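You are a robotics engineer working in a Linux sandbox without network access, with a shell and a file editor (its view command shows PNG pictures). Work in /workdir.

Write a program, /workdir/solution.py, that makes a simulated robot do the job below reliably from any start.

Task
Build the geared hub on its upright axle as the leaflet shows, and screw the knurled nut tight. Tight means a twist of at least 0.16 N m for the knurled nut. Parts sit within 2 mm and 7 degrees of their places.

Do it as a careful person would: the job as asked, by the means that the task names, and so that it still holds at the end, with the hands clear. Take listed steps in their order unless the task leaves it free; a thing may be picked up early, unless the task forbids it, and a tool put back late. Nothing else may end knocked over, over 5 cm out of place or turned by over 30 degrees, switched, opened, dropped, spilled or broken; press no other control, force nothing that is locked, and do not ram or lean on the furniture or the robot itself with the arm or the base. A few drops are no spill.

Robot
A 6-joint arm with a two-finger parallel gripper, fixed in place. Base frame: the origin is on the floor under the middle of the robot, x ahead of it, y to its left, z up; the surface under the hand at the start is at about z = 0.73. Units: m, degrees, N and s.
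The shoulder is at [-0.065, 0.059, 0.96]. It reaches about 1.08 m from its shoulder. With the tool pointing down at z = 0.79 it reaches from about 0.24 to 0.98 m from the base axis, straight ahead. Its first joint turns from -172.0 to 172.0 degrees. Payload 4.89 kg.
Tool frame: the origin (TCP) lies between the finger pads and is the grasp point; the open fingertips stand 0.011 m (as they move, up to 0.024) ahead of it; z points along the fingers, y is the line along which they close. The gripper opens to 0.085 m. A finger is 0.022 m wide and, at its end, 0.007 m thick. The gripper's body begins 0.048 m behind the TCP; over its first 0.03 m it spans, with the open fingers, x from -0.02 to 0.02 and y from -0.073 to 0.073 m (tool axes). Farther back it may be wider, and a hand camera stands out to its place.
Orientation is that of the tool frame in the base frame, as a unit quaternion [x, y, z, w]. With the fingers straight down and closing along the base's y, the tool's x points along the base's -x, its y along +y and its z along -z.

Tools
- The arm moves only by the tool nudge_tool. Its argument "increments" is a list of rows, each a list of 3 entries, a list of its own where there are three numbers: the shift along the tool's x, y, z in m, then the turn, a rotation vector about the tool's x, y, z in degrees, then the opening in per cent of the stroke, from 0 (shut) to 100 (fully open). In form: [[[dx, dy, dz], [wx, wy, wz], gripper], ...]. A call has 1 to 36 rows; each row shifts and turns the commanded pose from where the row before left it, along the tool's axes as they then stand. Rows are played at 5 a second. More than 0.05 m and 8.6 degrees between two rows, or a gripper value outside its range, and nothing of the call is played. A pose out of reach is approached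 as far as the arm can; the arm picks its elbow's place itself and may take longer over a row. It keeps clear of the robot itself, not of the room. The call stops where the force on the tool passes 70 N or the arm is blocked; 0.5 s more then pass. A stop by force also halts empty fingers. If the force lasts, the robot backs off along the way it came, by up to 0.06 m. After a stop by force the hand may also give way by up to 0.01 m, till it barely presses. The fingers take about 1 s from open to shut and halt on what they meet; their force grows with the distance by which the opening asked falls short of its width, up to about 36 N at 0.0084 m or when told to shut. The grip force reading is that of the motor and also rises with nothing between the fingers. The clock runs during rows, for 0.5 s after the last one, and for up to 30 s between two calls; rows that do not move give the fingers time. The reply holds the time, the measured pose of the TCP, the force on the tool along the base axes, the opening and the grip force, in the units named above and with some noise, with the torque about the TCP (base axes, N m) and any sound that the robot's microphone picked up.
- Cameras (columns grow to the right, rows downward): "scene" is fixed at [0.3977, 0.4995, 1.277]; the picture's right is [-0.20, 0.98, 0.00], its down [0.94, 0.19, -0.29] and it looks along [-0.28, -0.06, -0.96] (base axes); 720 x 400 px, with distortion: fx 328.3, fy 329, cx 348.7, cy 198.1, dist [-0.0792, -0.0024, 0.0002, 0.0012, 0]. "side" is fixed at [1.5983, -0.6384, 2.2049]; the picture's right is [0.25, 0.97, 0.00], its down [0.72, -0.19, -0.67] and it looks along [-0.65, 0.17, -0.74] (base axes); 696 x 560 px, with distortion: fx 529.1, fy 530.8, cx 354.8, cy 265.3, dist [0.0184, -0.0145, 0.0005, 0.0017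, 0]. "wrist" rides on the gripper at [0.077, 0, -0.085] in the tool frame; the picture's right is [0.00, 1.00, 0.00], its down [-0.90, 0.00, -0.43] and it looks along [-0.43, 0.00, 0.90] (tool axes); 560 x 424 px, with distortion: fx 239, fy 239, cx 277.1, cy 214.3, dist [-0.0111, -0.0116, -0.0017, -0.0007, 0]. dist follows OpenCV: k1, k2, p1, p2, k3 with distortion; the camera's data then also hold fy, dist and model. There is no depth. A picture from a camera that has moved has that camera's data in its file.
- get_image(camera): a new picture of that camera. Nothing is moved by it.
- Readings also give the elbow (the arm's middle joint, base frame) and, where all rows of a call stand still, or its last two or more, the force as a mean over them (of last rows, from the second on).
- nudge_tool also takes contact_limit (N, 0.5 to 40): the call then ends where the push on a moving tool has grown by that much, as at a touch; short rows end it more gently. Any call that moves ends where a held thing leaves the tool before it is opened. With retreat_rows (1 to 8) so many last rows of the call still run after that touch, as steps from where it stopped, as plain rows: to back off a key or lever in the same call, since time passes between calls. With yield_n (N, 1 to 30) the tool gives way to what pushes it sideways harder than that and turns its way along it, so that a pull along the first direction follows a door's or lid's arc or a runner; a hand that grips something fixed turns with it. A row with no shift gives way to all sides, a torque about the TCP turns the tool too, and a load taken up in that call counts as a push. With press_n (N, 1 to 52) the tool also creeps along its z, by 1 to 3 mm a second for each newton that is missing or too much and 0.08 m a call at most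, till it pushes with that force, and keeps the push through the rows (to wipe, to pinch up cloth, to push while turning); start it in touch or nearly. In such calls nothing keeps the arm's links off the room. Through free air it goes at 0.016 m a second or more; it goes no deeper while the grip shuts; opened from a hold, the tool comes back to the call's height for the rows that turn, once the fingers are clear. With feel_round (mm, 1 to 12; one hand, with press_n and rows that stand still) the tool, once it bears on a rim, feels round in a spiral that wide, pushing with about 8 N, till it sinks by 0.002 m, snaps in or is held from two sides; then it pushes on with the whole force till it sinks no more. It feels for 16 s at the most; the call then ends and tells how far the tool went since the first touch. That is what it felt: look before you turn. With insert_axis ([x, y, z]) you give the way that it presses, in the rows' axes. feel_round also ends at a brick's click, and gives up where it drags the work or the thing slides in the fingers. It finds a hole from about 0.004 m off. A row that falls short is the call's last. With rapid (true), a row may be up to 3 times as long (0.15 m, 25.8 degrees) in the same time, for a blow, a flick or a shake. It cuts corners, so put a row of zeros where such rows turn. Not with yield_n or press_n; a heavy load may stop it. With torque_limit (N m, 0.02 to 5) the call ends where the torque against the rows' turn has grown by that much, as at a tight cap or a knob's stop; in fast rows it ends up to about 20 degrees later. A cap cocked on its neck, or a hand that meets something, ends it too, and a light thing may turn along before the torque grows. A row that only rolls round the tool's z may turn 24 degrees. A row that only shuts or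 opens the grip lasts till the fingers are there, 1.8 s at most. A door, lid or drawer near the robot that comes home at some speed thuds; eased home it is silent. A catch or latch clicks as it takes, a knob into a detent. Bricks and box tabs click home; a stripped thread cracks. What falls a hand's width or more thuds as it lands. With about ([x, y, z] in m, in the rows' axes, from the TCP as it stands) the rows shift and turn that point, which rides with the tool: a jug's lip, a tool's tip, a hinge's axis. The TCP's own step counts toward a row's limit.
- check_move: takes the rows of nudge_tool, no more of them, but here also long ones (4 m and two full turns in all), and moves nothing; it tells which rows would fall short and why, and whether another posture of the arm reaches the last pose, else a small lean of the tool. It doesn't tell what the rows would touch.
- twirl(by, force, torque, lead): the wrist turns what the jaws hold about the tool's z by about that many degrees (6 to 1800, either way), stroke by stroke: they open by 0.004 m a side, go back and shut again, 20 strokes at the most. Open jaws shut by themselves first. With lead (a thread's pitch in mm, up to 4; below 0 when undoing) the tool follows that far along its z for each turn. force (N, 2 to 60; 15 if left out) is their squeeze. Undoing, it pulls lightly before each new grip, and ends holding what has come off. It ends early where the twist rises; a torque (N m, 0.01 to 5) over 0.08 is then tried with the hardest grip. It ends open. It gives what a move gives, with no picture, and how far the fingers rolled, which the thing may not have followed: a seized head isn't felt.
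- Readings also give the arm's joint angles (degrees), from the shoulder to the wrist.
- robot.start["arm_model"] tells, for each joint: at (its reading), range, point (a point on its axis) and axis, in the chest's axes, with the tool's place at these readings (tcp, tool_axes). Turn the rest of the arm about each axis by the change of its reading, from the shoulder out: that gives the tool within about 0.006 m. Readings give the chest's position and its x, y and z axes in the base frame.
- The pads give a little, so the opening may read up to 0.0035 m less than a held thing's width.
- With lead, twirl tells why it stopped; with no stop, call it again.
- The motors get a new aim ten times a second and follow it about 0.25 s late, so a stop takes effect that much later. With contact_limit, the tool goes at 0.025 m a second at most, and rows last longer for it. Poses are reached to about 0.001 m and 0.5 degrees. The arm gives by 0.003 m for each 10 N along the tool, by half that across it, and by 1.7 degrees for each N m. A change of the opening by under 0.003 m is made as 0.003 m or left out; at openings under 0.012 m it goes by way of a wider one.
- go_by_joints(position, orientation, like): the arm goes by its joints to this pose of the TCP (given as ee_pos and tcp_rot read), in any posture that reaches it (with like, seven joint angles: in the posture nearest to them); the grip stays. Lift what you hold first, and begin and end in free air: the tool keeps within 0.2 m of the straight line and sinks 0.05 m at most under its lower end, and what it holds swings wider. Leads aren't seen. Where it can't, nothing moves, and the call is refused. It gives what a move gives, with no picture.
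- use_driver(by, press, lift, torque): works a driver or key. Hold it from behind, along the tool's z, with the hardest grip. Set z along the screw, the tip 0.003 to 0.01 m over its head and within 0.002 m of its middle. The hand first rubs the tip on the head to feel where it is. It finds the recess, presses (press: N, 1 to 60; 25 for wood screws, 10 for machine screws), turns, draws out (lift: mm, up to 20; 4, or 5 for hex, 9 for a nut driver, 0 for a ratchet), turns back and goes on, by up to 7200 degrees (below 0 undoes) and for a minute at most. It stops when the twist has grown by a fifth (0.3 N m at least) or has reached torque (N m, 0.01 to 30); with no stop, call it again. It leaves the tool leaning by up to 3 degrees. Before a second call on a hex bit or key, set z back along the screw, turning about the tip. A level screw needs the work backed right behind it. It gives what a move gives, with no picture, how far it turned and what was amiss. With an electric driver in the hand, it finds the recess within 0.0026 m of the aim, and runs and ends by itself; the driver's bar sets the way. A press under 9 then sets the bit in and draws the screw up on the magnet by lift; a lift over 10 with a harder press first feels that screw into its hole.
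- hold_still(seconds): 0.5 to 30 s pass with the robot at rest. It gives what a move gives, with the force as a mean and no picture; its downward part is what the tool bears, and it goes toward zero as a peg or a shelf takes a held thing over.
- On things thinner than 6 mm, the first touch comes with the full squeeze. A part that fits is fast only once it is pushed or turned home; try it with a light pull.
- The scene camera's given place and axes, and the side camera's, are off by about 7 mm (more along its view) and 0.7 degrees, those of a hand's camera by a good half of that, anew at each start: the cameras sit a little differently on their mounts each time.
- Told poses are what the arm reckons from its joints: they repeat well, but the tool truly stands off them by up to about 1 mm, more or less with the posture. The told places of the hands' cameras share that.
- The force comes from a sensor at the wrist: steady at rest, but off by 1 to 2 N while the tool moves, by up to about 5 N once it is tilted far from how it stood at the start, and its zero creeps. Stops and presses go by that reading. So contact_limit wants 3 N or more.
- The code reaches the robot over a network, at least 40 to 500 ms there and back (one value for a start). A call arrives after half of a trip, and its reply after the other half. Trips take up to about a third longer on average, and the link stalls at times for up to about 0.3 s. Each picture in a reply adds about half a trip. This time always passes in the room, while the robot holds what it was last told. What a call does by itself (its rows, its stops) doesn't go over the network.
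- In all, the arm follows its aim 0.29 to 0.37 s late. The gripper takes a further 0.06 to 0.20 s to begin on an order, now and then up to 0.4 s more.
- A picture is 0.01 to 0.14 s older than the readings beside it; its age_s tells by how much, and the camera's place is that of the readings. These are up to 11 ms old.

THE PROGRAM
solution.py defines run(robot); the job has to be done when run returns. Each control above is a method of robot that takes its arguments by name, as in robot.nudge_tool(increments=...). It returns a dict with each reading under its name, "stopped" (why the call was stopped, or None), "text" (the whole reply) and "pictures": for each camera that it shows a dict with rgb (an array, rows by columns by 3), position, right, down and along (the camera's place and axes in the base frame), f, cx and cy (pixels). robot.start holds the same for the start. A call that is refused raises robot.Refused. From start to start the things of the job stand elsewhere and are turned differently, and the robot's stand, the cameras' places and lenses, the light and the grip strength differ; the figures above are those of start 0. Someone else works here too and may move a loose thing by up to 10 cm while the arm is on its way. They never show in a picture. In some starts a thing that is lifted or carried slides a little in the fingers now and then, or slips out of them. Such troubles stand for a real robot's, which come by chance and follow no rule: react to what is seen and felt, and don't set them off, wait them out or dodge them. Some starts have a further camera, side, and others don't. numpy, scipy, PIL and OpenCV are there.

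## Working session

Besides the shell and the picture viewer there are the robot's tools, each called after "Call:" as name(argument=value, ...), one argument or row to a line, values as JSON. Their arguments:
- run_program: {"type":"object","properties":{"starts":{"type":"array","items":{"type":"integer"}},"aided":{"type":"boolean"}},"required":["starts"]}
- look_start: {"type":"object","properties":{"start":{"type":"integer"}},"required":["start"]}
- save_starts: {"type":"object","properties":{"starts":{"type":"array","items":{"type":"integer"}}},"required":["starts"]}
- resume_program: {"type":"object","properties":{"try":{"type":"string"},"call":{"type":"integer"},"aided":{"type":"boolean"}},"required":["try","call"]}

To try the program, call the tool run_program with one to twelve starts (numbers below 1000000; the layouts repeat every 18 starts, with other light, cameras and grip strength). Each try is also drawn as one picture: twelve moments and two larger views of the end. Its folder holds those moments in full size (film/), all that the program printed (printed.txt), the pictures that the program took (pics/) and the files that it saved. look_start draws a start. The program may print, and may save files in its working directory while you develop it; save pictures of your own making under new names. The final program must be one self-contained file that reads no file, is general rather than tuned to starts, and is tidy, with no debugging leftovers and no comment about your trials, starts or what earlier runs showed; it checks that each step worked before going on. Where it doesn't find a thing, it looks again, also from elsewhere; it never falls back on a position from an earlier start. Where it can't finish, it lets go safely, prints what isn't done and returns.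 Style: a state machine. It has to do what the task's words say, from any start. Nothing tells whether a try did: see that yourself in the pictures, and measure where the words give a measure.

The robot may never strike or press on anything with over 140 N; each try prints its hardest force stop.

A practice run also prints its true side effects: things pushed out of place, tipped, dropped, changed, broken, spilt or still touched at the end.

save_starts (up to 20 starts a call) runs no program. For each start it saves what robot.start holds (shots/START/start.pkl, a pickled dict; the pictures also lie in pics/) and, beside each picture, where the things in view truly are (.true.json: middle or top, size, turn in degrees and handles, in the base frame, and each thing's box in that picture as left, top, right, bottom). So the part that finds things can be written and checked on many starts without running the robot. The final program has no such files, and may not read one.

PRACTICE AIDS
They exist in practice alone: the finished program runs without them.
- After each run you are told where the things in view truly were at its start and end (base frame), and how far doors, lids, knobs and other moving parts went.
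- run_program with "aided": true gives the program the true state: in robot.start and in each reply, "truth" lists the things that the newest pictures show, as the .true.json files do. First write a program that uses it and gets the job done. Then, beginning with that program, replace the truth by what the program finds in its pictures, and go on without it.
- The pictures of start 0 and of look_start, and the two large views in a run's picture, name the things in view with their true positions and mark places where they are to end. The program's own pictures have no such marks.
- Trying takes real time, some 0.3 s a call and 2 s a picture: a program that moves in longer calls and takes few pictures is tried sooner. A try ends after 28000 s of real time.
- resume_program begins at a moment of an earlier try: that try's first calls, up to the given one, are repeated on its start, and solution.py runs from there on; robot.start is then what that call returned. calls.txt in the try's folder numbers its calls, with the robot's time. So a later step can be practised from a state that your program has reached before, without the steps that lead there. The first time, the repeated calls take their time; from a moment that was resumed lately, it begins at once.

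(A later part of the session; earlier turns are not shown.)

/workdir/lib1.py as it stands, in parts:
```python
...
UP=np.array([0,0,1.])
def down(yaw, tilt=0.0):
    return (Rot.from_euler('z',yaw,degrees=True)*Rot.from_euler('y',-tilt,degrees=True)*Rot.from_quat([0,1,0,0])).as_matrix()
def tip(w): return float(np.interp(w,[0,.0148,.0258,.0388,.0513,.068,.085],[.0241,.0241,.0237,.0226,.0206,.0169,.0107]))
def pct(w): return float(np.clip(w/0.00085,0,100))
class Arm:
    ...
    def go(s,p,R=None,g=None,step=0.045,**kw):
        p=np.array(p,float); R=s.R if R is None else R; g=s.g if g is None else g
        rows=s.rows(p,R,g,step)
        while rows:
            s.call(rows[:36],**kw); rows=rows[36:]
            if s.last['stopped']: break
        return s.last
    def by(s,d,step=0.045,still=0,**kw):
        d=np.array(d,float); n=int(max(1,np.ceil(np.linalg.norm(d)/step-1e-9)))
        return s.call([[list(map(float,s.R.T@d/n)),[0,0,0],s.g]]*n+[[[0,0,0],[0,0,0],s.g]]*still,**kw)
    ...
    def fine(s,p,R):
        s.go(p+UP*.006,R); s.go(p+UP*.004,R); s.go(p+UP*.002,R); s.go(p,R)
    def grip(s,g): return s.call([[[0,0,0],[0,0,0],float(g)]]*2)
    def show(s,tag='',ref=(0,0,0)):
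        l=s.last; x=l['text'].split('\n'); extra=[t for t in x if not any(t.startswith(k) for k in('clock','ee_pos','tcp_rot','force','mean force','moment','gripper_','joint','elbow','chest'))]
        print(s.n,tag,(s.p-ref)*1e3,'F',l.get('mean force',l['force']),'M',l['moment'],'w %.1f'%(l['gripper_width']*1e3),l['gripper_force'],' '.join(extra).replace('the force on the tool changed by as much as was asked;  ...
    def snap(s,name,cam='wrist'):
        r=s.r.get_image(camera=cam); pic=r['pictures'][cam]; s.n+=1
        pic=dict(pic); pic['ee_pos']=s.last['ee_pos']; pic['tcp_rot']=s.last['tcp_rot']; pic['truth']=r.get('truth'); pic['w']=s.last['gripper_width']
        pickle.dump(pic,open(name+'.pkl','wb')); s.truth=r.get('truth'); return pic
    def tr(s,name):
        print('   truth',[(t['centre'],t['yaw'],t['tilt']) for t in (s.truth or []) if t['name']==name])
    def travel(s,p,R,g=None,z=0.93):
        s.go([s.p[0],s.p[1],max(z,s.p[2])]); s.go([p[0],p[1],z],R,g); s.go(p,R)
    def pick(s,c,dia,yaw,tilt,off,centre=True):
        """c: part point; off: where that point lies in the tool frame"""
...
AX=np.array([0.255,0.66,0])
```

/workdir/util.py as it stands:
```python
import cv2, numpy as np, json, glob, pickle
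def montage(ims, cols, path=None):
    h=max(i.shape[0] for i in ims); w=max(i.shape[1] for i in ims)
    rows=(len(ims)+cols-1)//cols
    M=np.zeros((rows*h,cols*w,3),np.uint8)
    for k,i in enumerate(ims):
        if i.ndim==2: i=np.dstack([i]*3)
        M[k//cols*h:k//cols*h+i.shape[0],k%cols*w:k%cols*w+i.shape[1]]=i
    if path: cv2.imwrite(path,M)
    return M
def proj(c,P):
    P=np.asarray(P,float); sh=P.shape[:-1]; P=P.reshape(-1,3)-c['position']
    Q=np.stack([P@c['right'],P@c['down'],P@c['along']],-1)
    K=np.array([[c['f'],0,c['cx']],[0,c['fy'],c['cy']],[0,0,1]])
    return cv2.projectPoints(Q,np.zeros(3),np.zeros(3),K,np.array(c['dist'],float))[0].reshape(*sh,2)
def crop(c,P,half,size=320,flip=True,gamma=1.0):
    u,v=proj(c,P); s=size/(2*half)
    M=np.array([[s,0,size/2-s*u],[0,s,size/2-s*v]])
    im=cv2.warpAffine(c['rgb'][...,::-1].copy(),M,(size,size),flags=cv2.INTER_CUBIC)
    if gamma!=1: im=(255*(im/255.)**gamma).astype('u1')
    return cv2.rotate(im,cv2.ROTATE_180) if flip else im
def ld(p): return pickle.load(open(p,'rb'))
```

View /workdir/t.png

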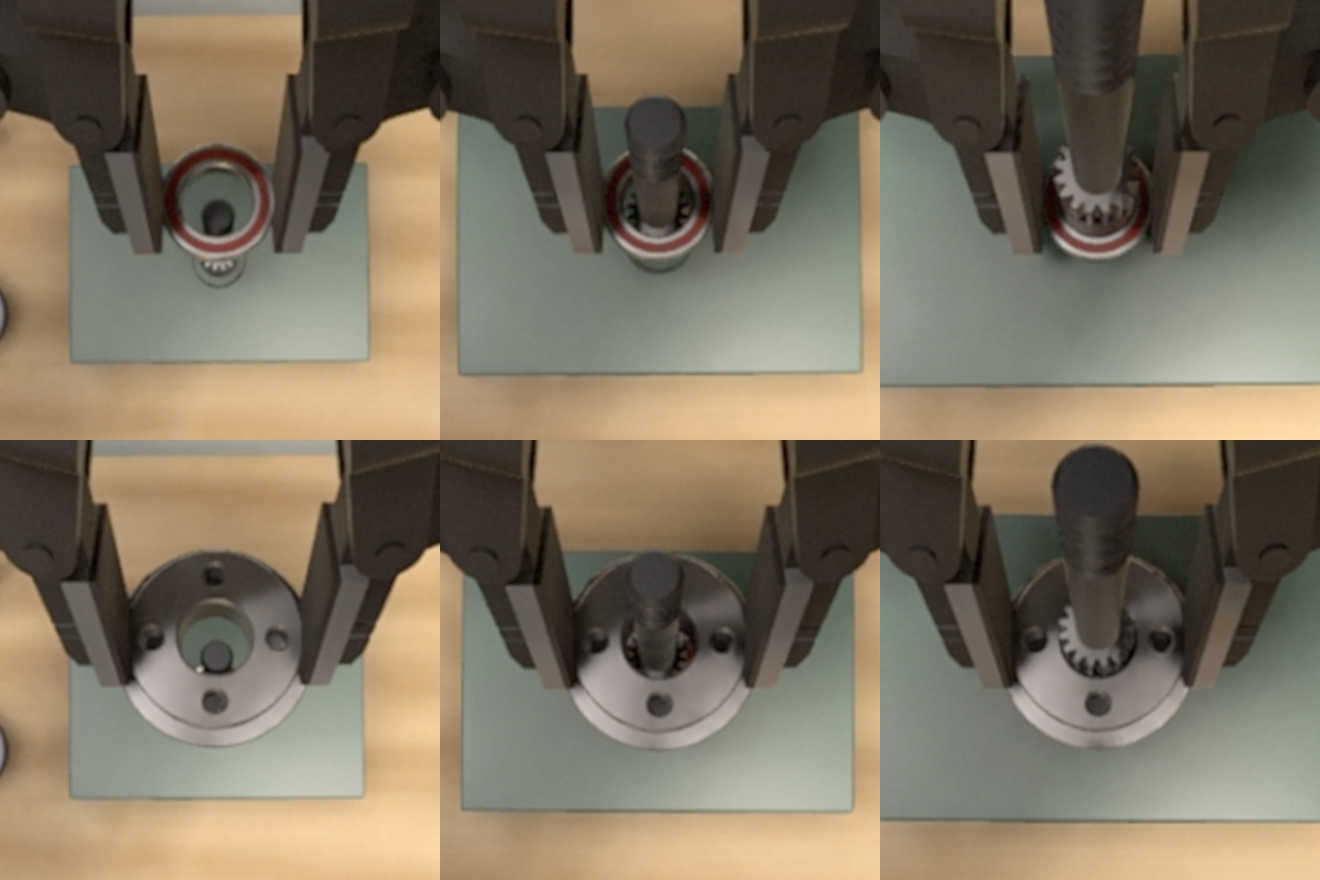

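Call:
resume_program(
  try="010_start7",
  call=102,
  aided=true,
)

```text
start 7: the program ran to its end; ended at 283 s after 78 calls; force stops 0; side effects: none; picture: runs/011_start7/film.png
truly, at the start (base frame, m): red bearing middle [0.125, 0.545, 0.753], turned 0.0 degrees; planet cage middle [0.032, 0.581, 0.749], turned 136.0 degrees; planet gear middle [0.342, 0.503, 0.747], turned -17.0 degrees; planet gear middle [0.371, 0.774, 0.747], turned 17.0 degrees; planet gear middle [0.396, 0.731, 0.747], turned 127.0 degrees; planet gear middle [0.583, 0.554, 0.747], turned -68.0 degrees; cage plate middle [0.125, 0.635, 0.753], turned 0.0 degrees; gear ring middle [0.27, 0.511, 0.754], turned -151.0 degrees; cross clutch middle [0.125, 0.73, 0.753], turned 0.0 degrees; hub shell middle [-0.084, 0.645, 0.769], turned 146.0 degrees; blue bearing middle [0.432, 0.622, 0.746], turned -87.0 degrees; dust cover middle [0.455, 0.69, 0.753], turned 0.0 degrees; axle sleeve middle [0.61, 0.712, 0.746], turned -69.0 degrees; knurled nut middle [0.459, 0.495, 0.747], turned -6.0 degrees; hub axle middle [0.255, 0.66, 0.799], turned 0.0 degrees; hub gear parts board middle [0.255, 0.64, 0.741], turned 0.0 degrees
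truly, at the end (base frame, m): planet cage middle [0.256, 0.66, 0.782], turned 89.0 degrees; planet pin middle [0.255, 0.644, 0.793], turned -35.0 degrees; planet gear middle [0.342, 0.503, 0.747], turned -17.0 degrees; planet pin middle [0.24, 0.66, 0.793], turned 0.0 degrees; planet gear middle [0.371, 0.774, 0.747], turned 17.0 degrees; planet gear middle [0.396, 0.731, 0.747], turned 127.0 degrees; cage plate middle [0.125, 0.635, 0.753], turned 0.0 degrees; gear ring middle [0.27, 0.511, 0.754], turned -151.0 degrees; cross clutch middle [0.125, 0.73, 0.753], turned 0.0 degrees; hub shell middle [-0.084, 0.645, 0.769], turned 146.0 degrees; blue bearing middle [0.432, 0.622, 0.746], turned -87.0 degrees; dust cover middle [0.455, 0.69, 0.753], turned 0.0 degrees; knurled nut middle [0.459, 0.495, 0.747], turned -6.0 degrees; hub axle middle [0.255, 0.66, 0.799], turned 0.0 degrees; hub gear parts board middle [0.255, 0.64, 0.741], turned 0.0 degrees; hub gear leaflet middle [0.166, 0.941, 0.863], turned -2.0 degrees
[-0.67, -0.45, 0.52] M [0.06, -0.1, 0.02] w 4.9 32.8 
119 grip [ 0.2  0.  -0.5] F [-0.27, -0.44, 0.01] M [0.06, -0.03, 0.01] w 4.9 32.5 
128 over [-0.1 -0.5  0.2] F [-0.7, -0.1, 0.1] M [0.01, -0.09, 0.01] w 4.9 32.5 
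   truth [([0.255, 0.644, 0.805], -33.0, 0), ([0.43, 0.535, 0.754], 0.0, 0)]
130 in [ -0.1  -0.7 790.2] F [-0.9, -0.27, 0.33] M [0.01, -0.12, 0.02] w 4.9 32.9 
131 in [ -0.1  -0.3 787.9] F [-0.78, 0.13, 0.42] M [-0.04, -0.11, 0.01] w 4.9 33.4 
132 in [  0.1  -0.5 787.1] F [-0.41, -0.83, 3.17] M [-0.02, -0.08, 0.02] w 4.9 32.7 
133 in [  0.   -0.8 783.9] F [-0.42, -0.21, 0.3] M [0.0, -0.08, 0.01] w 4.9 33.1 
134 in [  0.1  -0.8 781.9] F [-0.36, 0.09, 0.04] M [-0.02, -0.05, 0.01] w 4.9 32.6 
135 in [  0.   -0.6 780.7] F [-0.61, -0.06, 1.51] M [0.0, -0.07, 0.01] w 4.9 33.0 
136 in [  0.   -0.6 780.7] F [-1.08, -1.27, 6.84] M [-0.02, -0.04, 0.01] w 4.9 32.6 
137 in [  0.1  -0.6 780.6] F [-1.53, -2.47, 11.12] M [-0.03, -0.03, 0.02] w 4.9 32.6 
138 in [  0.2  -0.5 780.6] F [-1.98, -3.64, 15.44] M [-0.02, -0.02, 0.02] w 4.9 32.6 
   truth [([0.255, 0.644, 0.793], -34.0, 0)]
   truth [([0.255, 0.644, 0.793], -34.0, 0), ([0.43, 0.535, 0.754], 0.0, 0), ([0.48, 0.535, 0.754], 0.0, 0)]
   truth [([0.255, 0.66, 0.782], 90.0, 0)]
148 centre [ 0.1 -0.1 -0.2] F [-0.04, -0.2, 0.06] M [0.06, 0.01, 0.03] w 4.9 32.8 
156 grip [ 0.7  0.  -0.3] F [-0.11, -0.3, 0.19] M [0.02, -0.06, 0.02] w 4.9 32.4 
165 over [0.  0.  0.2] F [0.5, -0.8, 0.4] M [0.11, 0.07, 0.02] w 4.9 33.1 
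   truth [([0.24, 0.66, 0.805], 0.0, 0), ([0.53, 0.535, 0.754], 0.0, 0)]
167 in [ -0.2  -0.2 790.1] F [0.08, -0.95, 0.29] M [0.14, 0.0, 0.02] w 4.9 33.2 
168 in [ -0.1   0.  788. ] F [0.2, -0.63, 0.35] M [0.11, 0.04, 0.01] w 4.9 32.6 
169 in [ -0.5   0.  787.3] F [-1.09, -0.7, 2.9] M [0.03, 0.04, 0.03] w 4.9 32.5 
170 in [ -0.1   0.4 783.9] F [-2.52, -1.22, 3.59] M [0.01, 0.06, 0.01] w 4.9 33.1 
171 in [ -0.1   0.7 782. ] F [-0.56, -0.44, 0.47] M [0.06, -0.03, 0.02] w 4.9 33.5 
172 in [ -0.3   0.4 780.9] F [-0.37, -0.28, 2.32] M [0.02, -0.01, 0.02] w 4.9 32.5 
173 in [ -0.4   0.4 780.8] F [-0.93, -1.18, 6.86] M [-0.03, -0.03, 0.01] w 4.9 32.8 
174 in [ -0.4   0.5 780.8] F [-1.49, -2.17, 11.15] M [-0.04, 0.0, 0.01] w 4.9 32.4 
175 in [ -0.4   0.4 780.8] F [-2.62, -0.9, 15.0] M [0.0, -0.01, 0.02] w 4.9 32.3 
   truth [([0.24, 0.661, 0.793], 0.0, 0), ([0.53, 0.535, 0.754], 0.0, 0)]
   truth [([0.255, 0.644, 0.793], -35.0, 0), ([0.24, 0.66, 0.793], 0.0, 0)]
   truth [([0.256, 0.66, 0.782], 89.0, 0)]
```

```bash
cd /workdir; cat lib1.py > solution.py; cat >> solution.py <<'E'
def run(robot):
    a=Arm(robot); a.n=180
    for k,(px,yaw) in enumerate(((.48,180),(.53,-90))):
        a.go(a.p,down(60))
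        o,ax=a.pick([px,.535,.762],.005,90 if yaw>0 else 0,0,[-.005,0,.0241-.005])
        R=down(yaw); hole=AX+R[:,0]*.0155
        p=hole+[0,0,.789+.020+.003]-R@o
        a.travel(p+UP*.07,R); a.go(p+UP*.01,R,step=.01,contact_limit=5); a.fine(p,R); a.snap('pin%d_over'%(k+2))
        a.by(-UP*.014,step=.001,still=2,contact_limit=10); a.show('in',hole-R@o+UP*.02)
        a.by(UP*.002,step=.002); a.grip(pct(.012)); a.by(UP*.08,step=.02); a.snap('pin%d_done'%(k+2)); a.tr('planet pin'); a.tr('planet cage')
    a.go(a.p,down(60))
    for k,(c,yaw) in enumerate((([.342,.503],90),([.396,.731],0))):
        o,ax=a.pick([*c,.747],.016,90,0,[-.005,0,.0241-.002])
        R=down(yaw); hole=AX+R[:,0]*.0155
        p=hole+[0,0,.805+.005+.003]-R@o
        a.travel(p+UP*.07,R); a.go(p+UP*.01,R,step=.01,contact_limit=5); a.fine(p,R); a.show('over',p); a.snap('gear%d_over'%k); a.tr('planet gear')
        for i in range(14):
            a.by(-UP*.002,step=.001,still=2,contact_limit=8); a.show('in',hole-R@o+UP*.005)
            if a.last['force'][2]>10: break
        a.snap('gear%d_in'%k); a.tr('planet gear')
        a.by(UP*.003,step=.002); a.grip(pct(.022)); a.by(UP*.08,step=.02); a.snap('gear%d_done'%k); a.tr('planet gear'); a.tr('planet cage')
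E
```

```text
(no output)
```

Call:
resume_program(
  try="011_start7",
  call=180,
  aided=true,
)

```text
start 7: the program ran to its end; ended at 512 s after 140 calls; force stops 0; side effects: none; picture: runs/012_start7/film.png
truly, at the start (base frame, m): red bearing middle [0.125, 0.545, 0.753], turned 0.0 degrees; planet cage middle [0.032, 0.581, 0.749], turned 136.0 degrees; planet gear middle [0.342, 0.503, 0.747], turned -17.0 degrees; planet gear middle [0.371, 0.774, 0.747], turned 17.0 degrees; planet gear middle [0.396, 0.731, 0.747], turned 127.0 degrees; planet gear middle [0.583, 0.554, 0.747], turned -68.0 degrees; cage plate middle [0.125, 0.635, 0.753], turned 0.0 degrees; gear ring middle [0.27, 0.511, 0.754], turned -151.0 degrees; cross clutch middle [0.125, 0.73, 0.753], turned 0.0 degrees; hub shell middle [-0.084, 0.645, 0.769], turned 146.0 degrees; blue bearing middle [0.432, 0.622, 0.746], turned -87.0 degrees; dust cover middle [0.455, 0.69, 0.753], turned 0.0 degrees; axle sleeve middle [0.61, 0.712, 0.746], turned -69.0 degrees; knurled nut middle [0.459, 0.495, 0.747], turned -6.0 degrees; hub axle middle [0.255, 0.66, 0.799], turned 0.0 degrees; hub gear parts board middle [0.255, 0.64, 0.741], turned 0.0 degrees
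truly, at the end (base frame, m): planet cage middle [0.255, 0.66, 0.782], turned 89.0 degrees; planet pin middle [0.255, 0.645, 0.793], turned -1.0 degrees; planet gear middle [0.255, 0.645, 0.794], turned -17.0 degrees; planet pin middle [0.21, 0.655, 0.758], turned -76.0 degrees; planet gear middle [0.371, 0.774, 0.747], turned 17.0 degrees; planet gear middle [0.24, 0.66, 0.794], turned 36.0 degrees; planet pin middle [0.256, 0.677, 0.793], turned -123.0 degrees; cage plate middle [0.125, 0.635, 0.753], turned 0.0 degrees; gear ring middle [0.27, 0.511, 0.754], turned -151.0 degrees; cross clutch middle [0.125, 0.73, 0.753], turned 0.0 degrees; hub shell middle [-0.084, 0.645, 0.769], turned 146.0 degrees; blue bearing middle [0.432, 0.622, 0.746], turned -87.0 degrees; dust cover middle [0.455, 0.69, 0.753], turned 0.0 degrees; axle sleeve middle [0.61, 0.712, 0.746], turned -69.0 degrees; knurled nut middle [0.459, 0.495, 0.747], turned -6.0 degrees; hub axle middle [0.255, 0.66, 0.799], turned 0.0 degrees
02] w 15.2 35.6 
267 in [ -0.8  -0.1 798. ] F [-0.4, 0.32, -0.03] M [-0.04, -0.01, 0.01] w 15.2 35.7 
268 in [ -0.7  -0.  796.1] F [-0.51, -0.1, -0.08] M [0.0, -0.1, 0.03] w 15.2 35.9 
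269 in [ -0.5  -0.  794.2] F [-0.44, 0.01, 0.1] M [-0.03, -0.05, 0.03] w 15.2 36.4 
270 in [ -0.4  -0.  791.8] F [-0.32, 0.04, -0.07] M [-0.04, -0.01, 0.03] w 15.2 35.9 
271 in [ -0.6   0.1 790.4] F [-0.44, 0.52, -0.11] M [-0.07, -0.05, 0.02] w 15.2 35.8 
272 in [ -0.9  -0.  788.7] F [-0.34, 0.22, 1.81] M [-0.07, -0.01, 0.03] w 15.2 35.6 
273 in [ -0.9  -0.  788.6] F [-0.53, -0.51, 5.0] M [-0.09, 0.0, 0.02] w 15.2 36.0 
274 in [ -0.8  -0.  788.5] F [-0.9, -1.49, 9.47] M [-0.07, 0.01, 0.02] w 15.2 35.7 
275 in [ -0.7  -0.  788.5] F [-1.29, -2.65, 13.79] M [-0.06, 0.05, 0.03] w 15.2 35.5 
   truth [([0.255, 0.645, 0.794], -16.0, 1), ([0.396, 0.731, 0.747], 127.0, 0)]
   truth [([0.255, 0.645, 0.794], -16.0, 0), ([0.371, 0.774, 0.747], 17.0, 0), ([0.396, 0.731, 0.747], 127.0, 0)]
   truth [([0.255, 0.661, 0.782], 89.0, 0)]
285 centre [0.4 0.4 0.5] F [-0.56, 0.26, 0.67] M [-0.04, -0.07, 0.03] w 15.2 36.2 
293 grip [-0.1 -0.9  0.1] F [-0.25, 0.0, 0.46] M [0.02, -0.02, 0.02] w 15.2 35.6 
302 over [ 0.  -0.1  0.2] F [-0.7, 0.0, 0.8] M [-0.01, -0.09, 0.02] w 15.2 35.9 
   truth [([0.24, 0.66, 0.813], 36.0, 0)]
304 in [  0.    0.  805.9] F [-0.98, -0.34, 0.54] M [0.06, -0.12, 0.01] w 15.2 35.1 
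305 in [  0.    0.2 803.9] F [-0.75, -0.45, 0.6] M [0.03, -0.13, 0.02] w 15.2 35.8 
306 in [ -0.2   0.  801.8] F [-0.15, -0.44, 0.43] M [0.06, -0.03, 0.02] w 15.2 36.3 
307 in [  0.    0.1 799.8] F [-0.53, 0.03, 0.06] M [0.0, -0.09, 0.01] w 15.2 36.1 
308 in [  0.    0.1 797.6] F [-0.08, -0.05, 0.51] M [0.02, 0.0, 0.02] w 15.2 35.4 
309 in [  0.1   0.1 795.7] F [0.21, 0.03, 0.3] M [0.0, 0.0, 0.02] w 15.2 36.0 
310 in [ -0.1   0.2 793.6] F [0.45, -0.1, 0.14] M [0.01, 0.07, 0.03] w 15.2 35.9 
311 in [ -0.1   0.2 792.1] F [0.59, -0.03, 0.32] M [-0.04, 0.1, 0.02] w 15.2 35.8 
312 in [  0.2   0.2 790.1] F [0.15, -0.18, 0.41] M [0.02, 0.01, 0.02] w 15.2 35.9 
313 in [  0.3   0.1 788.9] F [-0.11, -0.81, 2.29] M [0.07, -0.02, 0.01] w 15.2 35.5 
314 in [  0.2   0.2 788.8] F [-0.7, -1.74, 7.12] M [0.09, 0.0, 0.01] w 15.2 35.9 
315 in [  0.3   0.1 788.8] F [-1.96, -0.72, 10.96] M [0.13, 0.01, 0.01] w 15.2 35.4 
   truth [([0.24, 0.66, 0.794], 36.0, 0)]
   truth [([0.255, 0.645, 0.794], -17.0, 0), ([0.371, 0.774, 0.747], 17.0, 0), ([0.24, 0.66, 0.794], 36.0, 0)]
   truth [([0.255, 0.66, 0.782], 89.0, 0)]
```

```bash
cd /workdir; head -22 runs/012_start7/printed.txt | cut -c1-200
```

```text
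186 centre [ 0.2 -0.4 -0.1] F [-0.58, -0.2, -0.31] M [0.05, -0.08, 0.01] w 4.9 32.5 
194 grip [-0.7  0.   0.2] F [0.04, -0.33, -0.17] M [0.05, 0.0, 0.02] w 4.9 32.5 
205 in [  1.   -0.2 780.6] F [-0.61, -1.9, 5.6] M [0.04, 0.0, 0.03] w 4.9 33.0 
   truth [([0.255, 0.644, 0.793], -1.0, 0), ([0.271, 0.66, 0.793], 91.0, 0)]
   truth [([0.255, 0.66, 0.782], 89.0, 0)]
215 centre [0.9 0.5 0.1] F [-0.1, -0.24, 0.21] M [0.01, 0.04, 0.01] w 4.9 32.9 
223 grip [0.5 0.5 0.6] F [0.33, -1.11, 0.2] M [0.0, 0.0, 0.01] w 5.3 32.7 
234 in [  0.    0.1 780.5] F [-0.66, -1.76, 5.53] M [0.01, 0.02, 0.01] w 4.9 32.6 
   truth [([0.21, 0.655, 0.758], -76.0, 90), ([0.271, 0.66, 0.793], 91.0, 0), ([0.255, 0.676, 0.793], -123.0, 0)]
   truth [([0.255, 0.66, 0.782], 89.0, 0)]
244 centre [-0.4  0.8 -0.1] F [-0.19, -0.07, -0.68] M [0.03, 0.0, 0.0] w 15.2 35.9 
252 grip [-0.1  0.3 -0.3] F [-0.86, 0.11, -0.12] M [-0.01, -0.12, 0.03] w 15.2 36.3 
261 over [-0.7 -0.3  0.3] F [-0.7, 0.2, 0.2] M [-0.05, -0.1, 0.02] w 15.2 35.9 
   truth [([0.255, 0.644, 0.813], -16.0, 1), ([0.396, 0.731, 0.747], 127.0, 0)]
263 in [ -0.7  -0.1 806.4] F [-0.09, 0.13, 0.21] M [0.0, 0.01, 0.02] w 15.2 36.2 
264 in [ -0.8  -0.2 804.2] F [-0.3, 0.06, 0.36] M [0.0, -0.03, 0.01] w 15.2 35.9 
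265 in [ -0.7  -0.3 802. ] F [-0.57, 0.24, 0.3] M [-0.05, -0.06, 0.02] w 15.2 35.7 
266 in [ -0.7  -0.3 800.1] F [-0.33, 0.32, 0.05] M [-0.09, -0.03, 0.02] w 15.2 35.6 
267 in [ -0.8  -0.1 798. ] F [-0.4, 0.32, -0.03] M [-0.04, -0.01, 0.01] w 15.2 35.7 
268 in [ -0.7  -0.  796.1] F [-0.51, -0.1, -0.08] M [0.0, -0.1, 0.03] w 15.2 35.9 
269 in [ -0.5  -0.  794.2] F [-0.44, 0.01, 0.1] M [-0.03, -0.05, 0.03] w 15.2 36.4 
270 in [ -0.4  -0.  791.8] F [-0.32, 0.04, -0.07] M [-0.04, -0.01, 0.03] w 15.2 35.9 
```

```bash
cd /workdir; python3 - <<'E'
from util import *
ims=[]
for r,n in (('011','pin1_done'),('012','pin2_over'),('012','pin2_done'),('012','pin3_over'),('012','pin3_done'),('012','gear0_over'),('012','gear0_in'),('012','gear1_done')):
    c=ld(f'runs/{r}_start7/{n}.pkl'); ims.append(crop(c,[.255,.66,.79],80 if 'done' not in n else 60,400,gamma=.7)); print(n,[(t['centre'],t['tilt']) for t in c['truth'] if 'pin' in t['name']])
montage(ims,4,'t.png')
E
ls -l --time-style=full-iso runs/*/printed.txt runs/*/solution.py | cut -c33- | tail -8
```

```text
pin1_done [([0.255, 0.644, 0.793], 0), ([0.24, 0.66, 0.793], 0)]
pin2_over [([0.27, 0.66, 0.805], 1)]
pin2_done [([0.255, 0.644, 0.793], 0), ([0.271, 0.66, 0.793], 0)]
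pin3_over [([0.21, 0.655, 0.758], 90), ([0.255, 0.676, 0.804], 0)]
pin3_done [([0.21, 0.655, 0.758], 90), ([0.271, 0.66, 0.793], 0), ([0.255, 0.676, 0.793], 0)]
gear0_over [([0.255, 0.645, 0.793], 0), ([0.21, 0.655, 0.758], 90)]
gear0_in [([0.255, 0.644, 0.793], 1), ([0.21, 0.655, 0.758], 90)]
gear1_done [([0.255, 0.645, 0.793], 0), ([0.21, 0.655, 0.758], 90), ([0.256, 0.677, 0.793], 0)]
26-12-31 02:09:33.445681320 +0000 runs/009_start7/printed.txt
26-12-31 02:07:28.438374738 +0000 runs/009_start7/solution.py
26-12-31 02:16:28.064626969 +0000 runs/010_start7/printed.txt
26-12-31 02:10:50.524153441 +0000 runs/010_start7/solution.py
26-12-31 02:24:33.199666534 +0000 runs/011_start7/printed.txt
26-12-31 02:18:54.251640390 +0000 runs/011_start7/solution.py
26-12-31 02:35:28.513769851 +0000 runs/012_start7/printed.txt
26-12-31 02:25:17.493034615 +0000 runs/012_start7/solution.py
```

View /workdir/t.png

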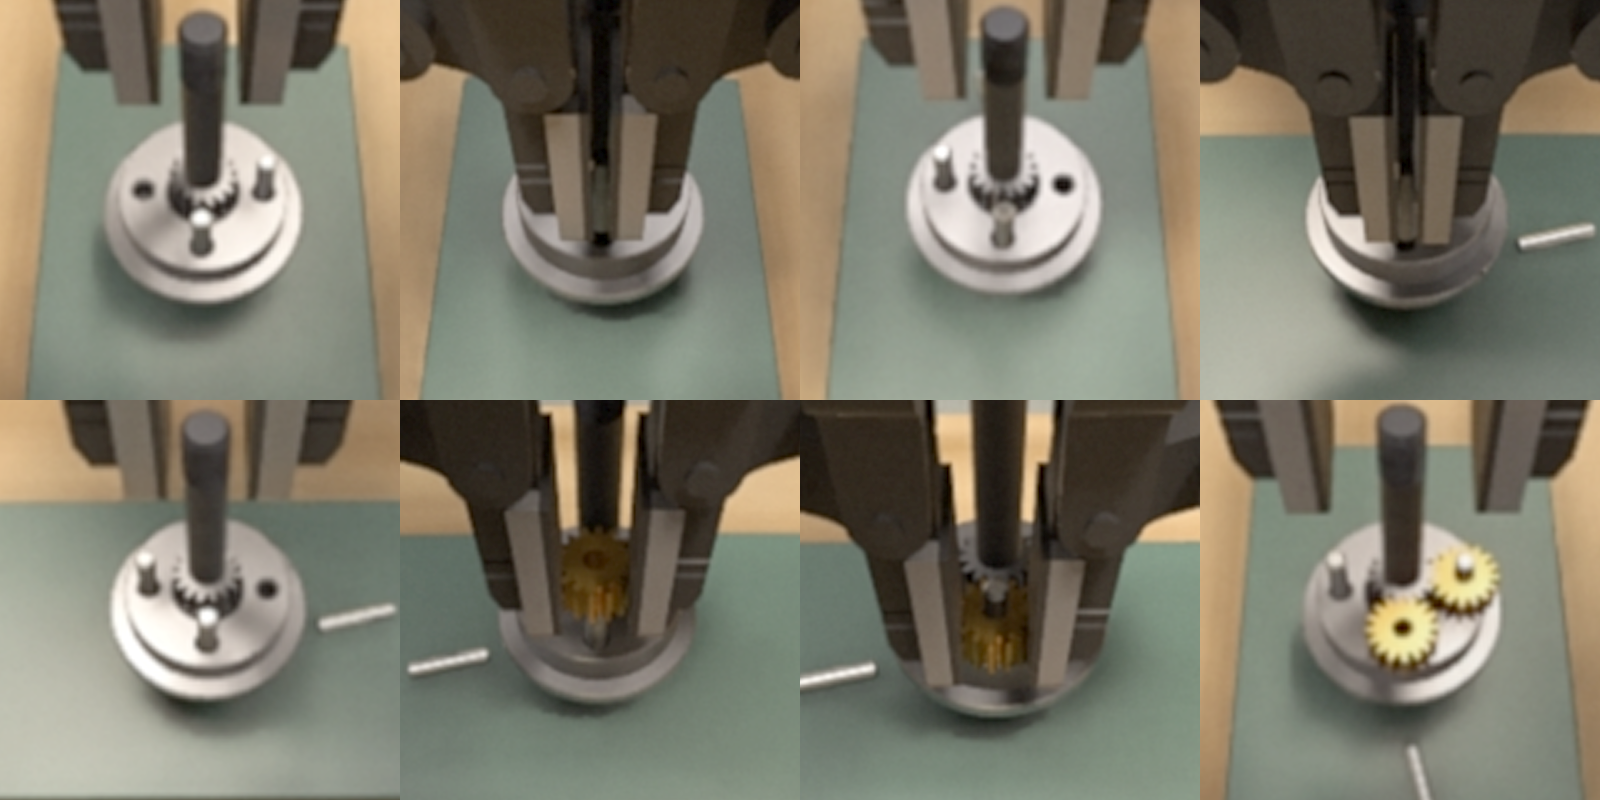

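```bash
cd /workdir; python3 - <<'E'
from util import *
ims=[]
for r,n in (('012','pin2_over'),('012','pin2_done')):
    c=ld(f'runs/{r}_start7/{n}.pkl'); im=crop(c,[.225,.66,.775],40,500,gamma=.6); ims.append(im); print(proj(c,[[.21,.655,.758],[.24,.66,.80],[.225,.66,.775]]))
montage(ims,2,'t.png')
E
ls runs/012_start7/film; sed -n '178,236p' runs/012_start7/calls.txt | tr '\n' ';'; head -c 600 runs/012_start7/calls.txt
```

```text
[[283.22566401 284.52245511]
 [276.87515721 293.84474166]
 [277.18882751 284.7658289 ]]
[[282.88232938 242.07839111]
 [278.27424694 238.66366993]
 [278.341782   238.45710669]]
00_162s.png
01_183s.png
02_205s.png
03_230s.png
04_257s.png
05_287s.png
06_303s.png
07_341s.png
08_379s.png
09_423s.png
10_471s.png
11_512s.png
178 281.3 s nudge_tool;179 283.0 s nudge_tool;180 283.2 s get_image;181 285.8 s nudge_tool;182 286.9 s nudge_tool;183 289.4 s nudge_tool;184 290.9 s nudge_tool;185 292.7 s nudge_tool;186 294.4 s nudge_tool;187 296.1 s nudge_tool;188 297.2 s nudge_tool;189 300.5 s nudge_tool;190 301.6 s nudge_tool;191 302.7 s nudge_tool;192 303.8 s nudge_tool;193 304.9 s nudge_tool;194 306.7 s nudge_tool;195 308.2 s nudge_tool;196 309.7 s nudge_tool;197 313.0 s nudge_tool;198 314.1 s nudge_tool;199 317.4 s nudge_tool;200 318.5 s nudge_tool;201 319.6 s nudge_tool;202 320.7 s nudge_tool;203 321.8 s nudge_tool;204 322.0 s get_image;205 326.1 s nudge_tool;206 327.2 s nudge_tool;207 328.7 s nudge_tool;208 330.4 s nudge_tool;209 330.6 s get_image;210 334.8 s nudge_tool;211 335.9 s nudge_tool;212 340.6 s nudge_tool;213 342.1 s nudge_tool;214 343.9 s nudge_tool;215 345.8 s nudge_tool;216 347.5 s nudge_tool;217 348.6 s nudge_tool;218 351.9 s nudge_tool;219 353.0 s nudge_tool;220 354.1 s nudge_tool;221 355.2 s nudge_tool;222 356.2 s nudge_tool;223 358.0 s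 nudge_tool;224 359.5 s nudge_tool;225 361.0 s nudge_tool;226 364.3 s nudge_tool;227 365.3 s nudge_tool;228 368.6 s nudge_tool;229 369.7 s nudge_tool;230 370.8 s nudge_tool;231 371.9 s nudge_tool;232 373.1 s nudge_tool;233 373.2 s get_image;234 377.5 s nudge_tool;235 378.5 s nudge_tool;236 380.2 s nudge_tool;1 1.0 s nudge_tool
2 2.7 s nudge_tool
3 4.0 s nudge_tool
4 5.9 s nudge_tool
5 7.4 s nudge_tool
6 9.1 s nudge_tool
7 10.4 s nudge_tool
8 13.7 s nudge_tool
9 14.9 s nudge_tool
10 16.9 s nudge_tool
11 18.4 s nudge_tool
12 19.9 s nudge_tool
13 21.2 s nudge_tool
14 24.5 s nudge_tool
15 25.9 s nudge_tool
16 27.6 s nudge_tool
17 29.8 s nudge_tool
18 31.5 s nudge_tool
19 32.7 s nudge_tool
20 36.0 s nudge_tool
21 37.1 s nudge_tool
22 38.2 s nudge_tool
23 39.3 s nudge_tool
24 40.4 s nudge_tool
25 42.2 s nudge_tool
26 43.7 s nudge_tool
27 45.2 s nudge_tool
28 46.9 s nudge_tool
29 48.0 s nudge_tool
30 49.
```

View /workdir/t.png

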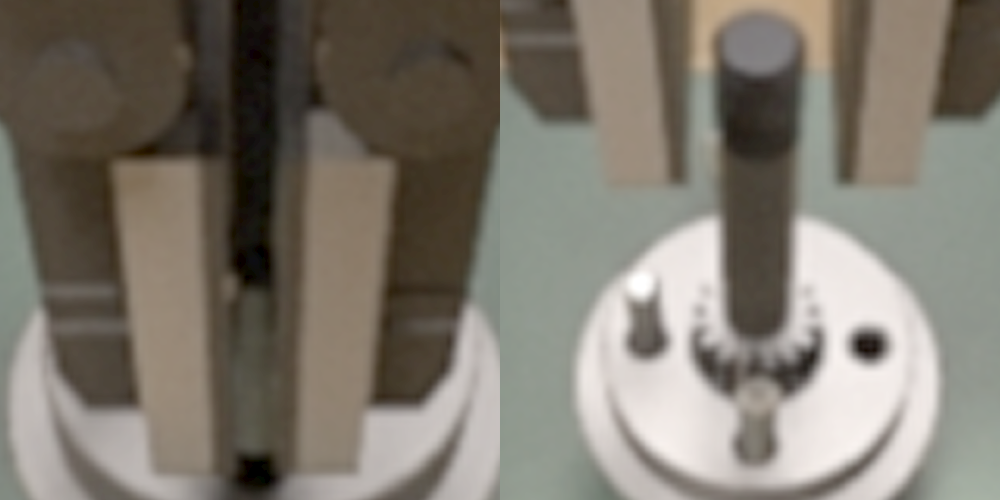

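```bash
cd /workdir; cat lib1.py > solution.py; cat >> solution.py <<'E'
def run(robot):
    a=Arm(robot); a.n=180
    def pins(tag):
        print(tag,a.last['clock'],[(t['centre'],t['yaw'],t['tilt']) for t in a.last.get('truth',[]) if 'pin' in t['name']])
    pins('start'); a.snap('a'); a.tr('planet pin')
    for i in range(3):
        a.last=robot.hold_still(seconds=5); a.snap('a'); a.tr('planet pin')
    a.go(a.p,down(60)); a.snap('b'); a.tr('planet pin')
    a.go([.35,.6,.93],down(180,0)); a.snap('c'); a.tr('planet pin')
    a.go([.48,.535,.93],down(180,0)); a.snap('c'); a.tr('planet pin')
    a.go([.48,.535,.80],down(180,20)); a.snap('c'); a.tr('planet pin')
E
```

```text
(no output)
```

Call:
resume_program(
  try="011_start7",
  call=180,
  aided=true,
)

```text
start 7: the program ran to its end; ended at 313 s after 15 calls; force stops 0; side effects: none; picture: runs/013_start7/film.png
truly, at the start (base frame, m): red bearing middle [0.125, 0.545, 0.753], turned 0.0 degrees; planet cage middle [0.032, 0.581, 0.749], turned 136.0 degrees; planet gear middle [0.342, 0.503, 0.747], turned -17.0 degrees; planet gear middle [0.371, 0.774, 0.747], turned 17.0 degrees; planet gear middle [0.396, 0.731, 0.747], turned 127.0 degrees; planet gear middle [0.583, 0.554, 0.747], turned -68.0 degrees; cage plate middle [0.125, 0.635, 0.753], turned 0.0 degrees; gear ring middle [0.27, 0.511, 0.754], turned -151.0 degrees; cross clutch middle [0.125, 0.73, 0.753], turned 0.0 degrees; hub shell middle [-0.084, 0.645, 0.769], turned 146.0 degrees; blue bearing middle [0.432, 0.622, 0.746], turned -87.0 degrees; dust cover middle [0.455, 0.69, 0.753], turned 0.0 degrees; axle sleeve middle [0.61, 0.712, 0.746], turned -69.0 degrees; knurled nut middle [0.459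, 0.495, 0.747], turned -6.0 degrees; hub axle middle [0.255, 0.66, 0.799], turned 0.0 degrees; hub gear parts board middle [0.255, 0.64, 0.741], turned 0.0 degrees
truly, at the end (base frame, m): planet cage middle [0.256, 0.66, 0.782], turned 89.0 degrees; planet gear middle [0.371, 0.774, 0.747], turned 17.0 degrees; planet pin middle [0.48, 0.535, 0.754], turned 0.0 degrees; planet gear middle [0.396, 0.731, 0.747], turned 127.0 degrees; planet pin middle [0.53, 0.535, 0.754], turned 0.0 degrees; planet gear middle [0.583, 0.554, 0.747], turned -68.0 degrees; cage plate middle [0.125, 0.635, 0.753], turned 0.0 degrees; gear ring middle [0.27, 0.511, 0.754], turned -151.0 degrees; cross clutch middle [0.125, 0.73, 0.753], turned 0.0 degrees; hub shell middle [-0.084, 0.645, 0.769], turned 146.0 degrees; blue bearing middle [0.432, 0.622, 0.746], turned -87.0 degrees; dust cover middle [0.455, 0.69, 0.753], turned 0.0 degrees; knurled nut middle [0.459, 0.495, 0.747], turned -6.0 degrees; hub gear parts board middle [0.255, 0.64, 0.741], turned 0.0 degrees; hub axle middle [0.255, 0.66, 0.799], turned 0.0 degrees; tensioner parts board middle [0.255, 0.725, 0.547], turned 0.0 degrees
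start 283.2 [([0.255, 0.645, 0.793], -1.0, 0), ([0.21, 0.655, 0.758], -76.0, 90)]
   truth [([0.255, 0.645, 0.793], -1.0, 0), ([0.21, 0.655, 0.758], -76.0, 90)]
   truth [([0.255, 0.645, 0.793], -1.0, 0), ([0.21, 0.655, 0.758], -76.0, 90)]
   truth [([0.255, 0.645, 0.793], -1.0, 0), ([0.21, 0.655, 0.758], -76.0, 90)]
   truth [([0.255, 0.645, 0.793], -1.0, 0), ([0.21, 0.655, 0.758], -76.0, 90)]
   truth [([0.255, 0.645, 0.793], -1.0, 0), ([0.21, 0.655, 0.758], -76.0, 90), ([0.48, 0.535, 0.754], 0.0, 0), ([0.53, 0.535, 0.754], 0.0, 0)]
   truth [([0.48, 0.535, 0.754], 0.0, 0)]
   truth [([0.48, 0.535, 0.754], 0.0, 0), ([0.53, 0.535, 0.754], 0.0, 0)]
   truth [([0.48, 0.535, 0.754], 0.0, 0), ([0.53, 0.535, 0.754], 0.0, 0)]
```

```bash
cd /workdir; cat lib1.py > solution.py; cat >> solution.py <<'E'
def put(a,name,c,dia,h,depth,zover,yaw0=90,yaw=90,at=AX,ox=0.,centre=False,fmax=14,opened=.008,tag=None,release=True):
    """c: xy + top z of the part; depth: fingertips below the top"""
    tag=tag or name.replace(' ','_')
    o,ax=a.pick(c,dia,yaw0,0,[ox,0,tip(dia)-depth],centre=centre)
    R=down(yaw); p=at+[0,0,zover+h+.003]-R@o
    a.travel(p+UP*.003,R,z=0.95); a.go(p,R); a.snap(tag+'_over'); a.tr(name)
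    ref=at-R@o+UP*h
    a.by(-UP*.07,step=.004,contact_limit=4); a.show(name+' touch',ref)
    for i in range(12):
        a.by(-UP*.002,step=.001,still=2); a.show('  push',ref)
        if a.last['force'][2]>fmax: break
    a.snap(tag+'_in'); a.tr(name)
    a.by(UP*fmax*.0003,step=.002)
    if release:
        a.grip(pct(dia+opened)); a.go([*a.p[:2],.89],step=.03); a.snap(tag+'_done'); a.tr(name)
def run(robot):
    a=Arm(robot); a.n=180
    for k,(px,yaw) in enumerate(((.48,180),(.53,0))):
        put(a,'planet pin',[px,.535,.766],.005,.024,.009,.789,90,yaw,AX+down(yaw)[:,0]*.0155,-.005,fmax=4,tag='pin%d'%k)
    for k,(c,yaw) in enumerate((([.342,.503],90),([.396,.731],0),([.583,.554],180))):
        put(a,'planet gear',[*c,.752],.015,.01,.007,.805,90,yaw,AX+down(yaw)[:,0]*.0155,-.005,fmax=4,tag='gear%d'%k)
    put(a,'cage plate',[.125,.635,.757],.044,.007,.006,.857)
    put(a,'gear ring',[.27,.511,.766],.055,.024,.006,.857)
    put(a,'cross clutch',[.125,.73,.757],.034,.007,.006,.857)
    put(a,'hub shell',[-.084,.645,.797],.032,.055,.006,.857)
    put(a,'blue bearing',[.432,.622,.750],.026,.008,.004,.857,centre=True,fmax=25)
    put(a,'dust cover',[.455,.69,.756],.036,.006,.005,.857,fmax=25)
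    put(a,'axle sleeve',[.61,.712,.751],.017,.009,.007,.857,centre=True)
    put(a,'knurled nut',[.459,.495,.752],.026,.01,.008,.857,centre=True,fmax=4,release=False)
    for i in range(4):
        a.last=robot.twirl(by=1800,lead=1,torque=0.2); a.show('twirl',AX); a.snap('tw%d'%i); a.tr('knurled nut')
        if a.last['stopped']: break
E
```

```text
(no output)
```

Call:
resume_program(
  try="011_start7",
  call=180,
  aided=true,
)

```text
start 7: the program ran to its end; ended at 945 s after 343 calls; force stops 0; side effects: none; picture: runs/014_start7/film.png
truly, at the start (base frame, m): red bearing middle [0.125, 0.545, 0.753], turned 0.0 degrees; planet cage middle [0.032, 0.581, 0.749], turned 136.0 degrees; planet gear middle [0.342, 0.503, 0.747], turned -17.0 degrees; planet gear middle [0.371, 0.774, 0.747], turned 17.0 degrees; planet gear middle [0.396, 0.731, 0.747], turned 127.0 degrees; planet gear middle [0.583, 0.554, 0.747], turned -68.0 degrees; cage plate middle [0.125, 0.635, 0.753], turned 0.0 degrees; gear ring middle [0.27, 0.511, 0.754], turned -151.0 degrees; cross clutch middle [0.125, 0.73, 0.753], turned 0.0 degrees; hub shell middle [-0.084, 0.645, 0.769], turned 146.0 degrees; blue bearing middle [0.432, 0.622, 0.746], turned -87.0 degrees; dust cover middle [0.455, 0.69, 0.753], turned 0.0 degrees; axle sleeve middle [0.61, 0.712, 0.746], turned -69.0 degrees; knurled nut middle [0.459, 0.495, 0.747], turned -6.0 degrees; hub axle middle [0.255, 0.66, 0.799], turned 0.0 degrees; hub gear parts board middle [0.255, 0.64, 0.741], turned 0.0 degrees
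truly, at the end (base frame, m): planet cage middle [0.256, 0.66, 0.782], turned 89.0 degrees; planet pin middle [0.21, 0.655, 0.758], turned -76.0 degrees; planet gear middle [0.371, 0.774, 0.747], turned 17.0 degrees; cage plate middle [0.256, 0.661, 0.802], turned -2.0 degrees; gear ring middle [0.256, 0.661, 0.791], turned -152.0 degrees; cross clutch middle [0.256, 0.66, 0.809], turned 0.0 degrees; hub shell middle [0.256, 0.661, 0.799], turned 146.0 degrees; blue bearing middle [0.432, 0.646, 0.746], turned -59.0 degrees; dust cover middle [0.256, 0.66, 0.83], turned 0.0 degrees; axle sleeve middle [0.256, 0.66, 0.837], turned -69.0 degrees; knurled nut middle [0.255, 0.66, 0.849], turned -6.0 degrees; hub axle middle [0.255, 0.66, 0.799], turned 0.0 degrees; hub gear parts board middle [0.255, 0.64, 0.741], turned 0.0 degrees; hub gear leaflet middle [0.166, 0.941, 0.863], turned -2.0 degrees; tensioner parts board middle [0.255, 0.725, 0.547], turned 0.0 degrees
[([0.256, 0.66, 0.83], 0.0, 0)]
462 centre [0.2 0.2 1.8] F [-0.44, -0.41, 1.16] M [0.04, -0.05, 0.01] w 0.0 26.2 
470 grip [1.  0.6 0.5] F [-0.4, -0.37, 0.69] M [0.04, -0.06, 0.02] w 16.7 35.4 
   truth [([0.255, 0.659, 0.865], -69.0, 0)]
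477 axle sleeve touch [  0.3   0.5 855.7] F [-0.4, 1.1, -0.4] M [-0.08, -0.06, 0.01] w 16.7 36.2 stopped in row 4: TOUCH
478   push [ -0.2   0.5 855.5] F [0.27, 1.57, 2.75] M [0.01, -0.07, 0.01] w 16.7 35.6 
479   push [  0.1   1.1 852.2] F [-0.14, 3.26, 2.26] M [0.12, -0.05, 0.01] w 16.7 36.2 
480   push [  0.1   1.1 850.7] F [1.15, 3.37, 1.39] M [0.15, -0.09, 0.02] w 16.7 35.4 
481   push [  0.    1.1 848.6] F [1.17, 4.01, 1.45] M [0.08, -0.08, 0.03] w 16.7 35.9 
482   push [  0.    1.1 846.2] F [1.14, 3.64, 1.56] M [0.12, -0.05, 0.03] w 16.7 35.5 
483   push [ -0.1   1.2 843.8] F [1.29, 3.25, 1.7] M [0.13, -0.02, 0.04] w 16.7 36.2 
484   push [ -0.1   1.  842.3] F [1.37, 3.22, 1.62] M [0.12, -0.01, 0.03] w 16.7 35.4 
485   push [  0.    0.9 841.2] F [0.68, 2.71, 3.67] M [0.08, -0.08, 0.04] w 16.7 36.2 
486   push [  0.2   1.  837.9] F [0.97, 3.38, 2.55] M [0.04, -0.12, 0.03] w 16.7 35.9 
487   push [  0.1   1.  836.2] F [0.49, 3.63, 2.14] M [0.08, -0.16, 0.03] w 16.7 35.7 
488   push [  0.    0.8 834.6] F [0.67, 3.35, 1.82] M [0.18, -0.11, 0.02] w 16.7 35.4 
489   push [  0.1   0.9 832.8] F [0.61, 3.58, 2.58] M [0.08, -0.15, 0.03] w 16.7 35.6 
   truth [([0.255, 0.66, 0.837], -69.0, 0)]
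   truth [([0.256, 0.66, 0.837], -69.0, 0)]
499 centre [-0.2  0.   2. ] F [-1.55, -0.86, 4.4] M [-0.07, -0.14, -0.01] w 0.0 25.8 
507 grip [0.1 0.6 0. ] F [-0.4, -0.47, 0.17] M [0.01, -0.06, 0.01] w 25.5 35.4 
   truth [([0.255, 0.66, 0.865], -6.0, 0)]
514 knurled nut touch [  0.4  -0.1 850.2] F [-0.8, -0.6, 0.7] M [0.0, -0.12, 0.01] w 25.5 35.6 stopped in row 5: TOUCH
515   push [  0.4  -0.1 850.2] F [-0.41, -4.24, 4.86] M [-0.03, -0.1, 0.05] w 25.5 36.4 
   truth [([0.255, 0.66, 0.855], -7.0, 0)]
517 twirl [  0.5   0.3 873.9] F [-0.78, -0.79, 0.09] M [0.1, -0.13, 0.02] w 38.8 0.0 fingers rolled: 1080.0 strokes: 7
   truth [([0.255, 0.66, 0.852], -8.0, 0)]
518 twirl [  1.    0.2 871.1] F [-1.28, -0.23, 0.43] M [0.0, -0.17, -0.01] w 38.4 0.0 fingers rolled: 900.0 strokes: 6
   truth [([0.255, 0.66, 0.85], 170.0, 0)]
519 twirl [  0.8   0.3 870.5] F [-0.42, -0.59, -0.25] M [0.05, -0.08, 0.01] w 38.4 0.0 fingers rolled: 126.0 strokes: 3 stopped: the twist at the wrist rose to the torque asked for
   truth [([0.255, 0.66, 0.849], -6.0, 0)]
```

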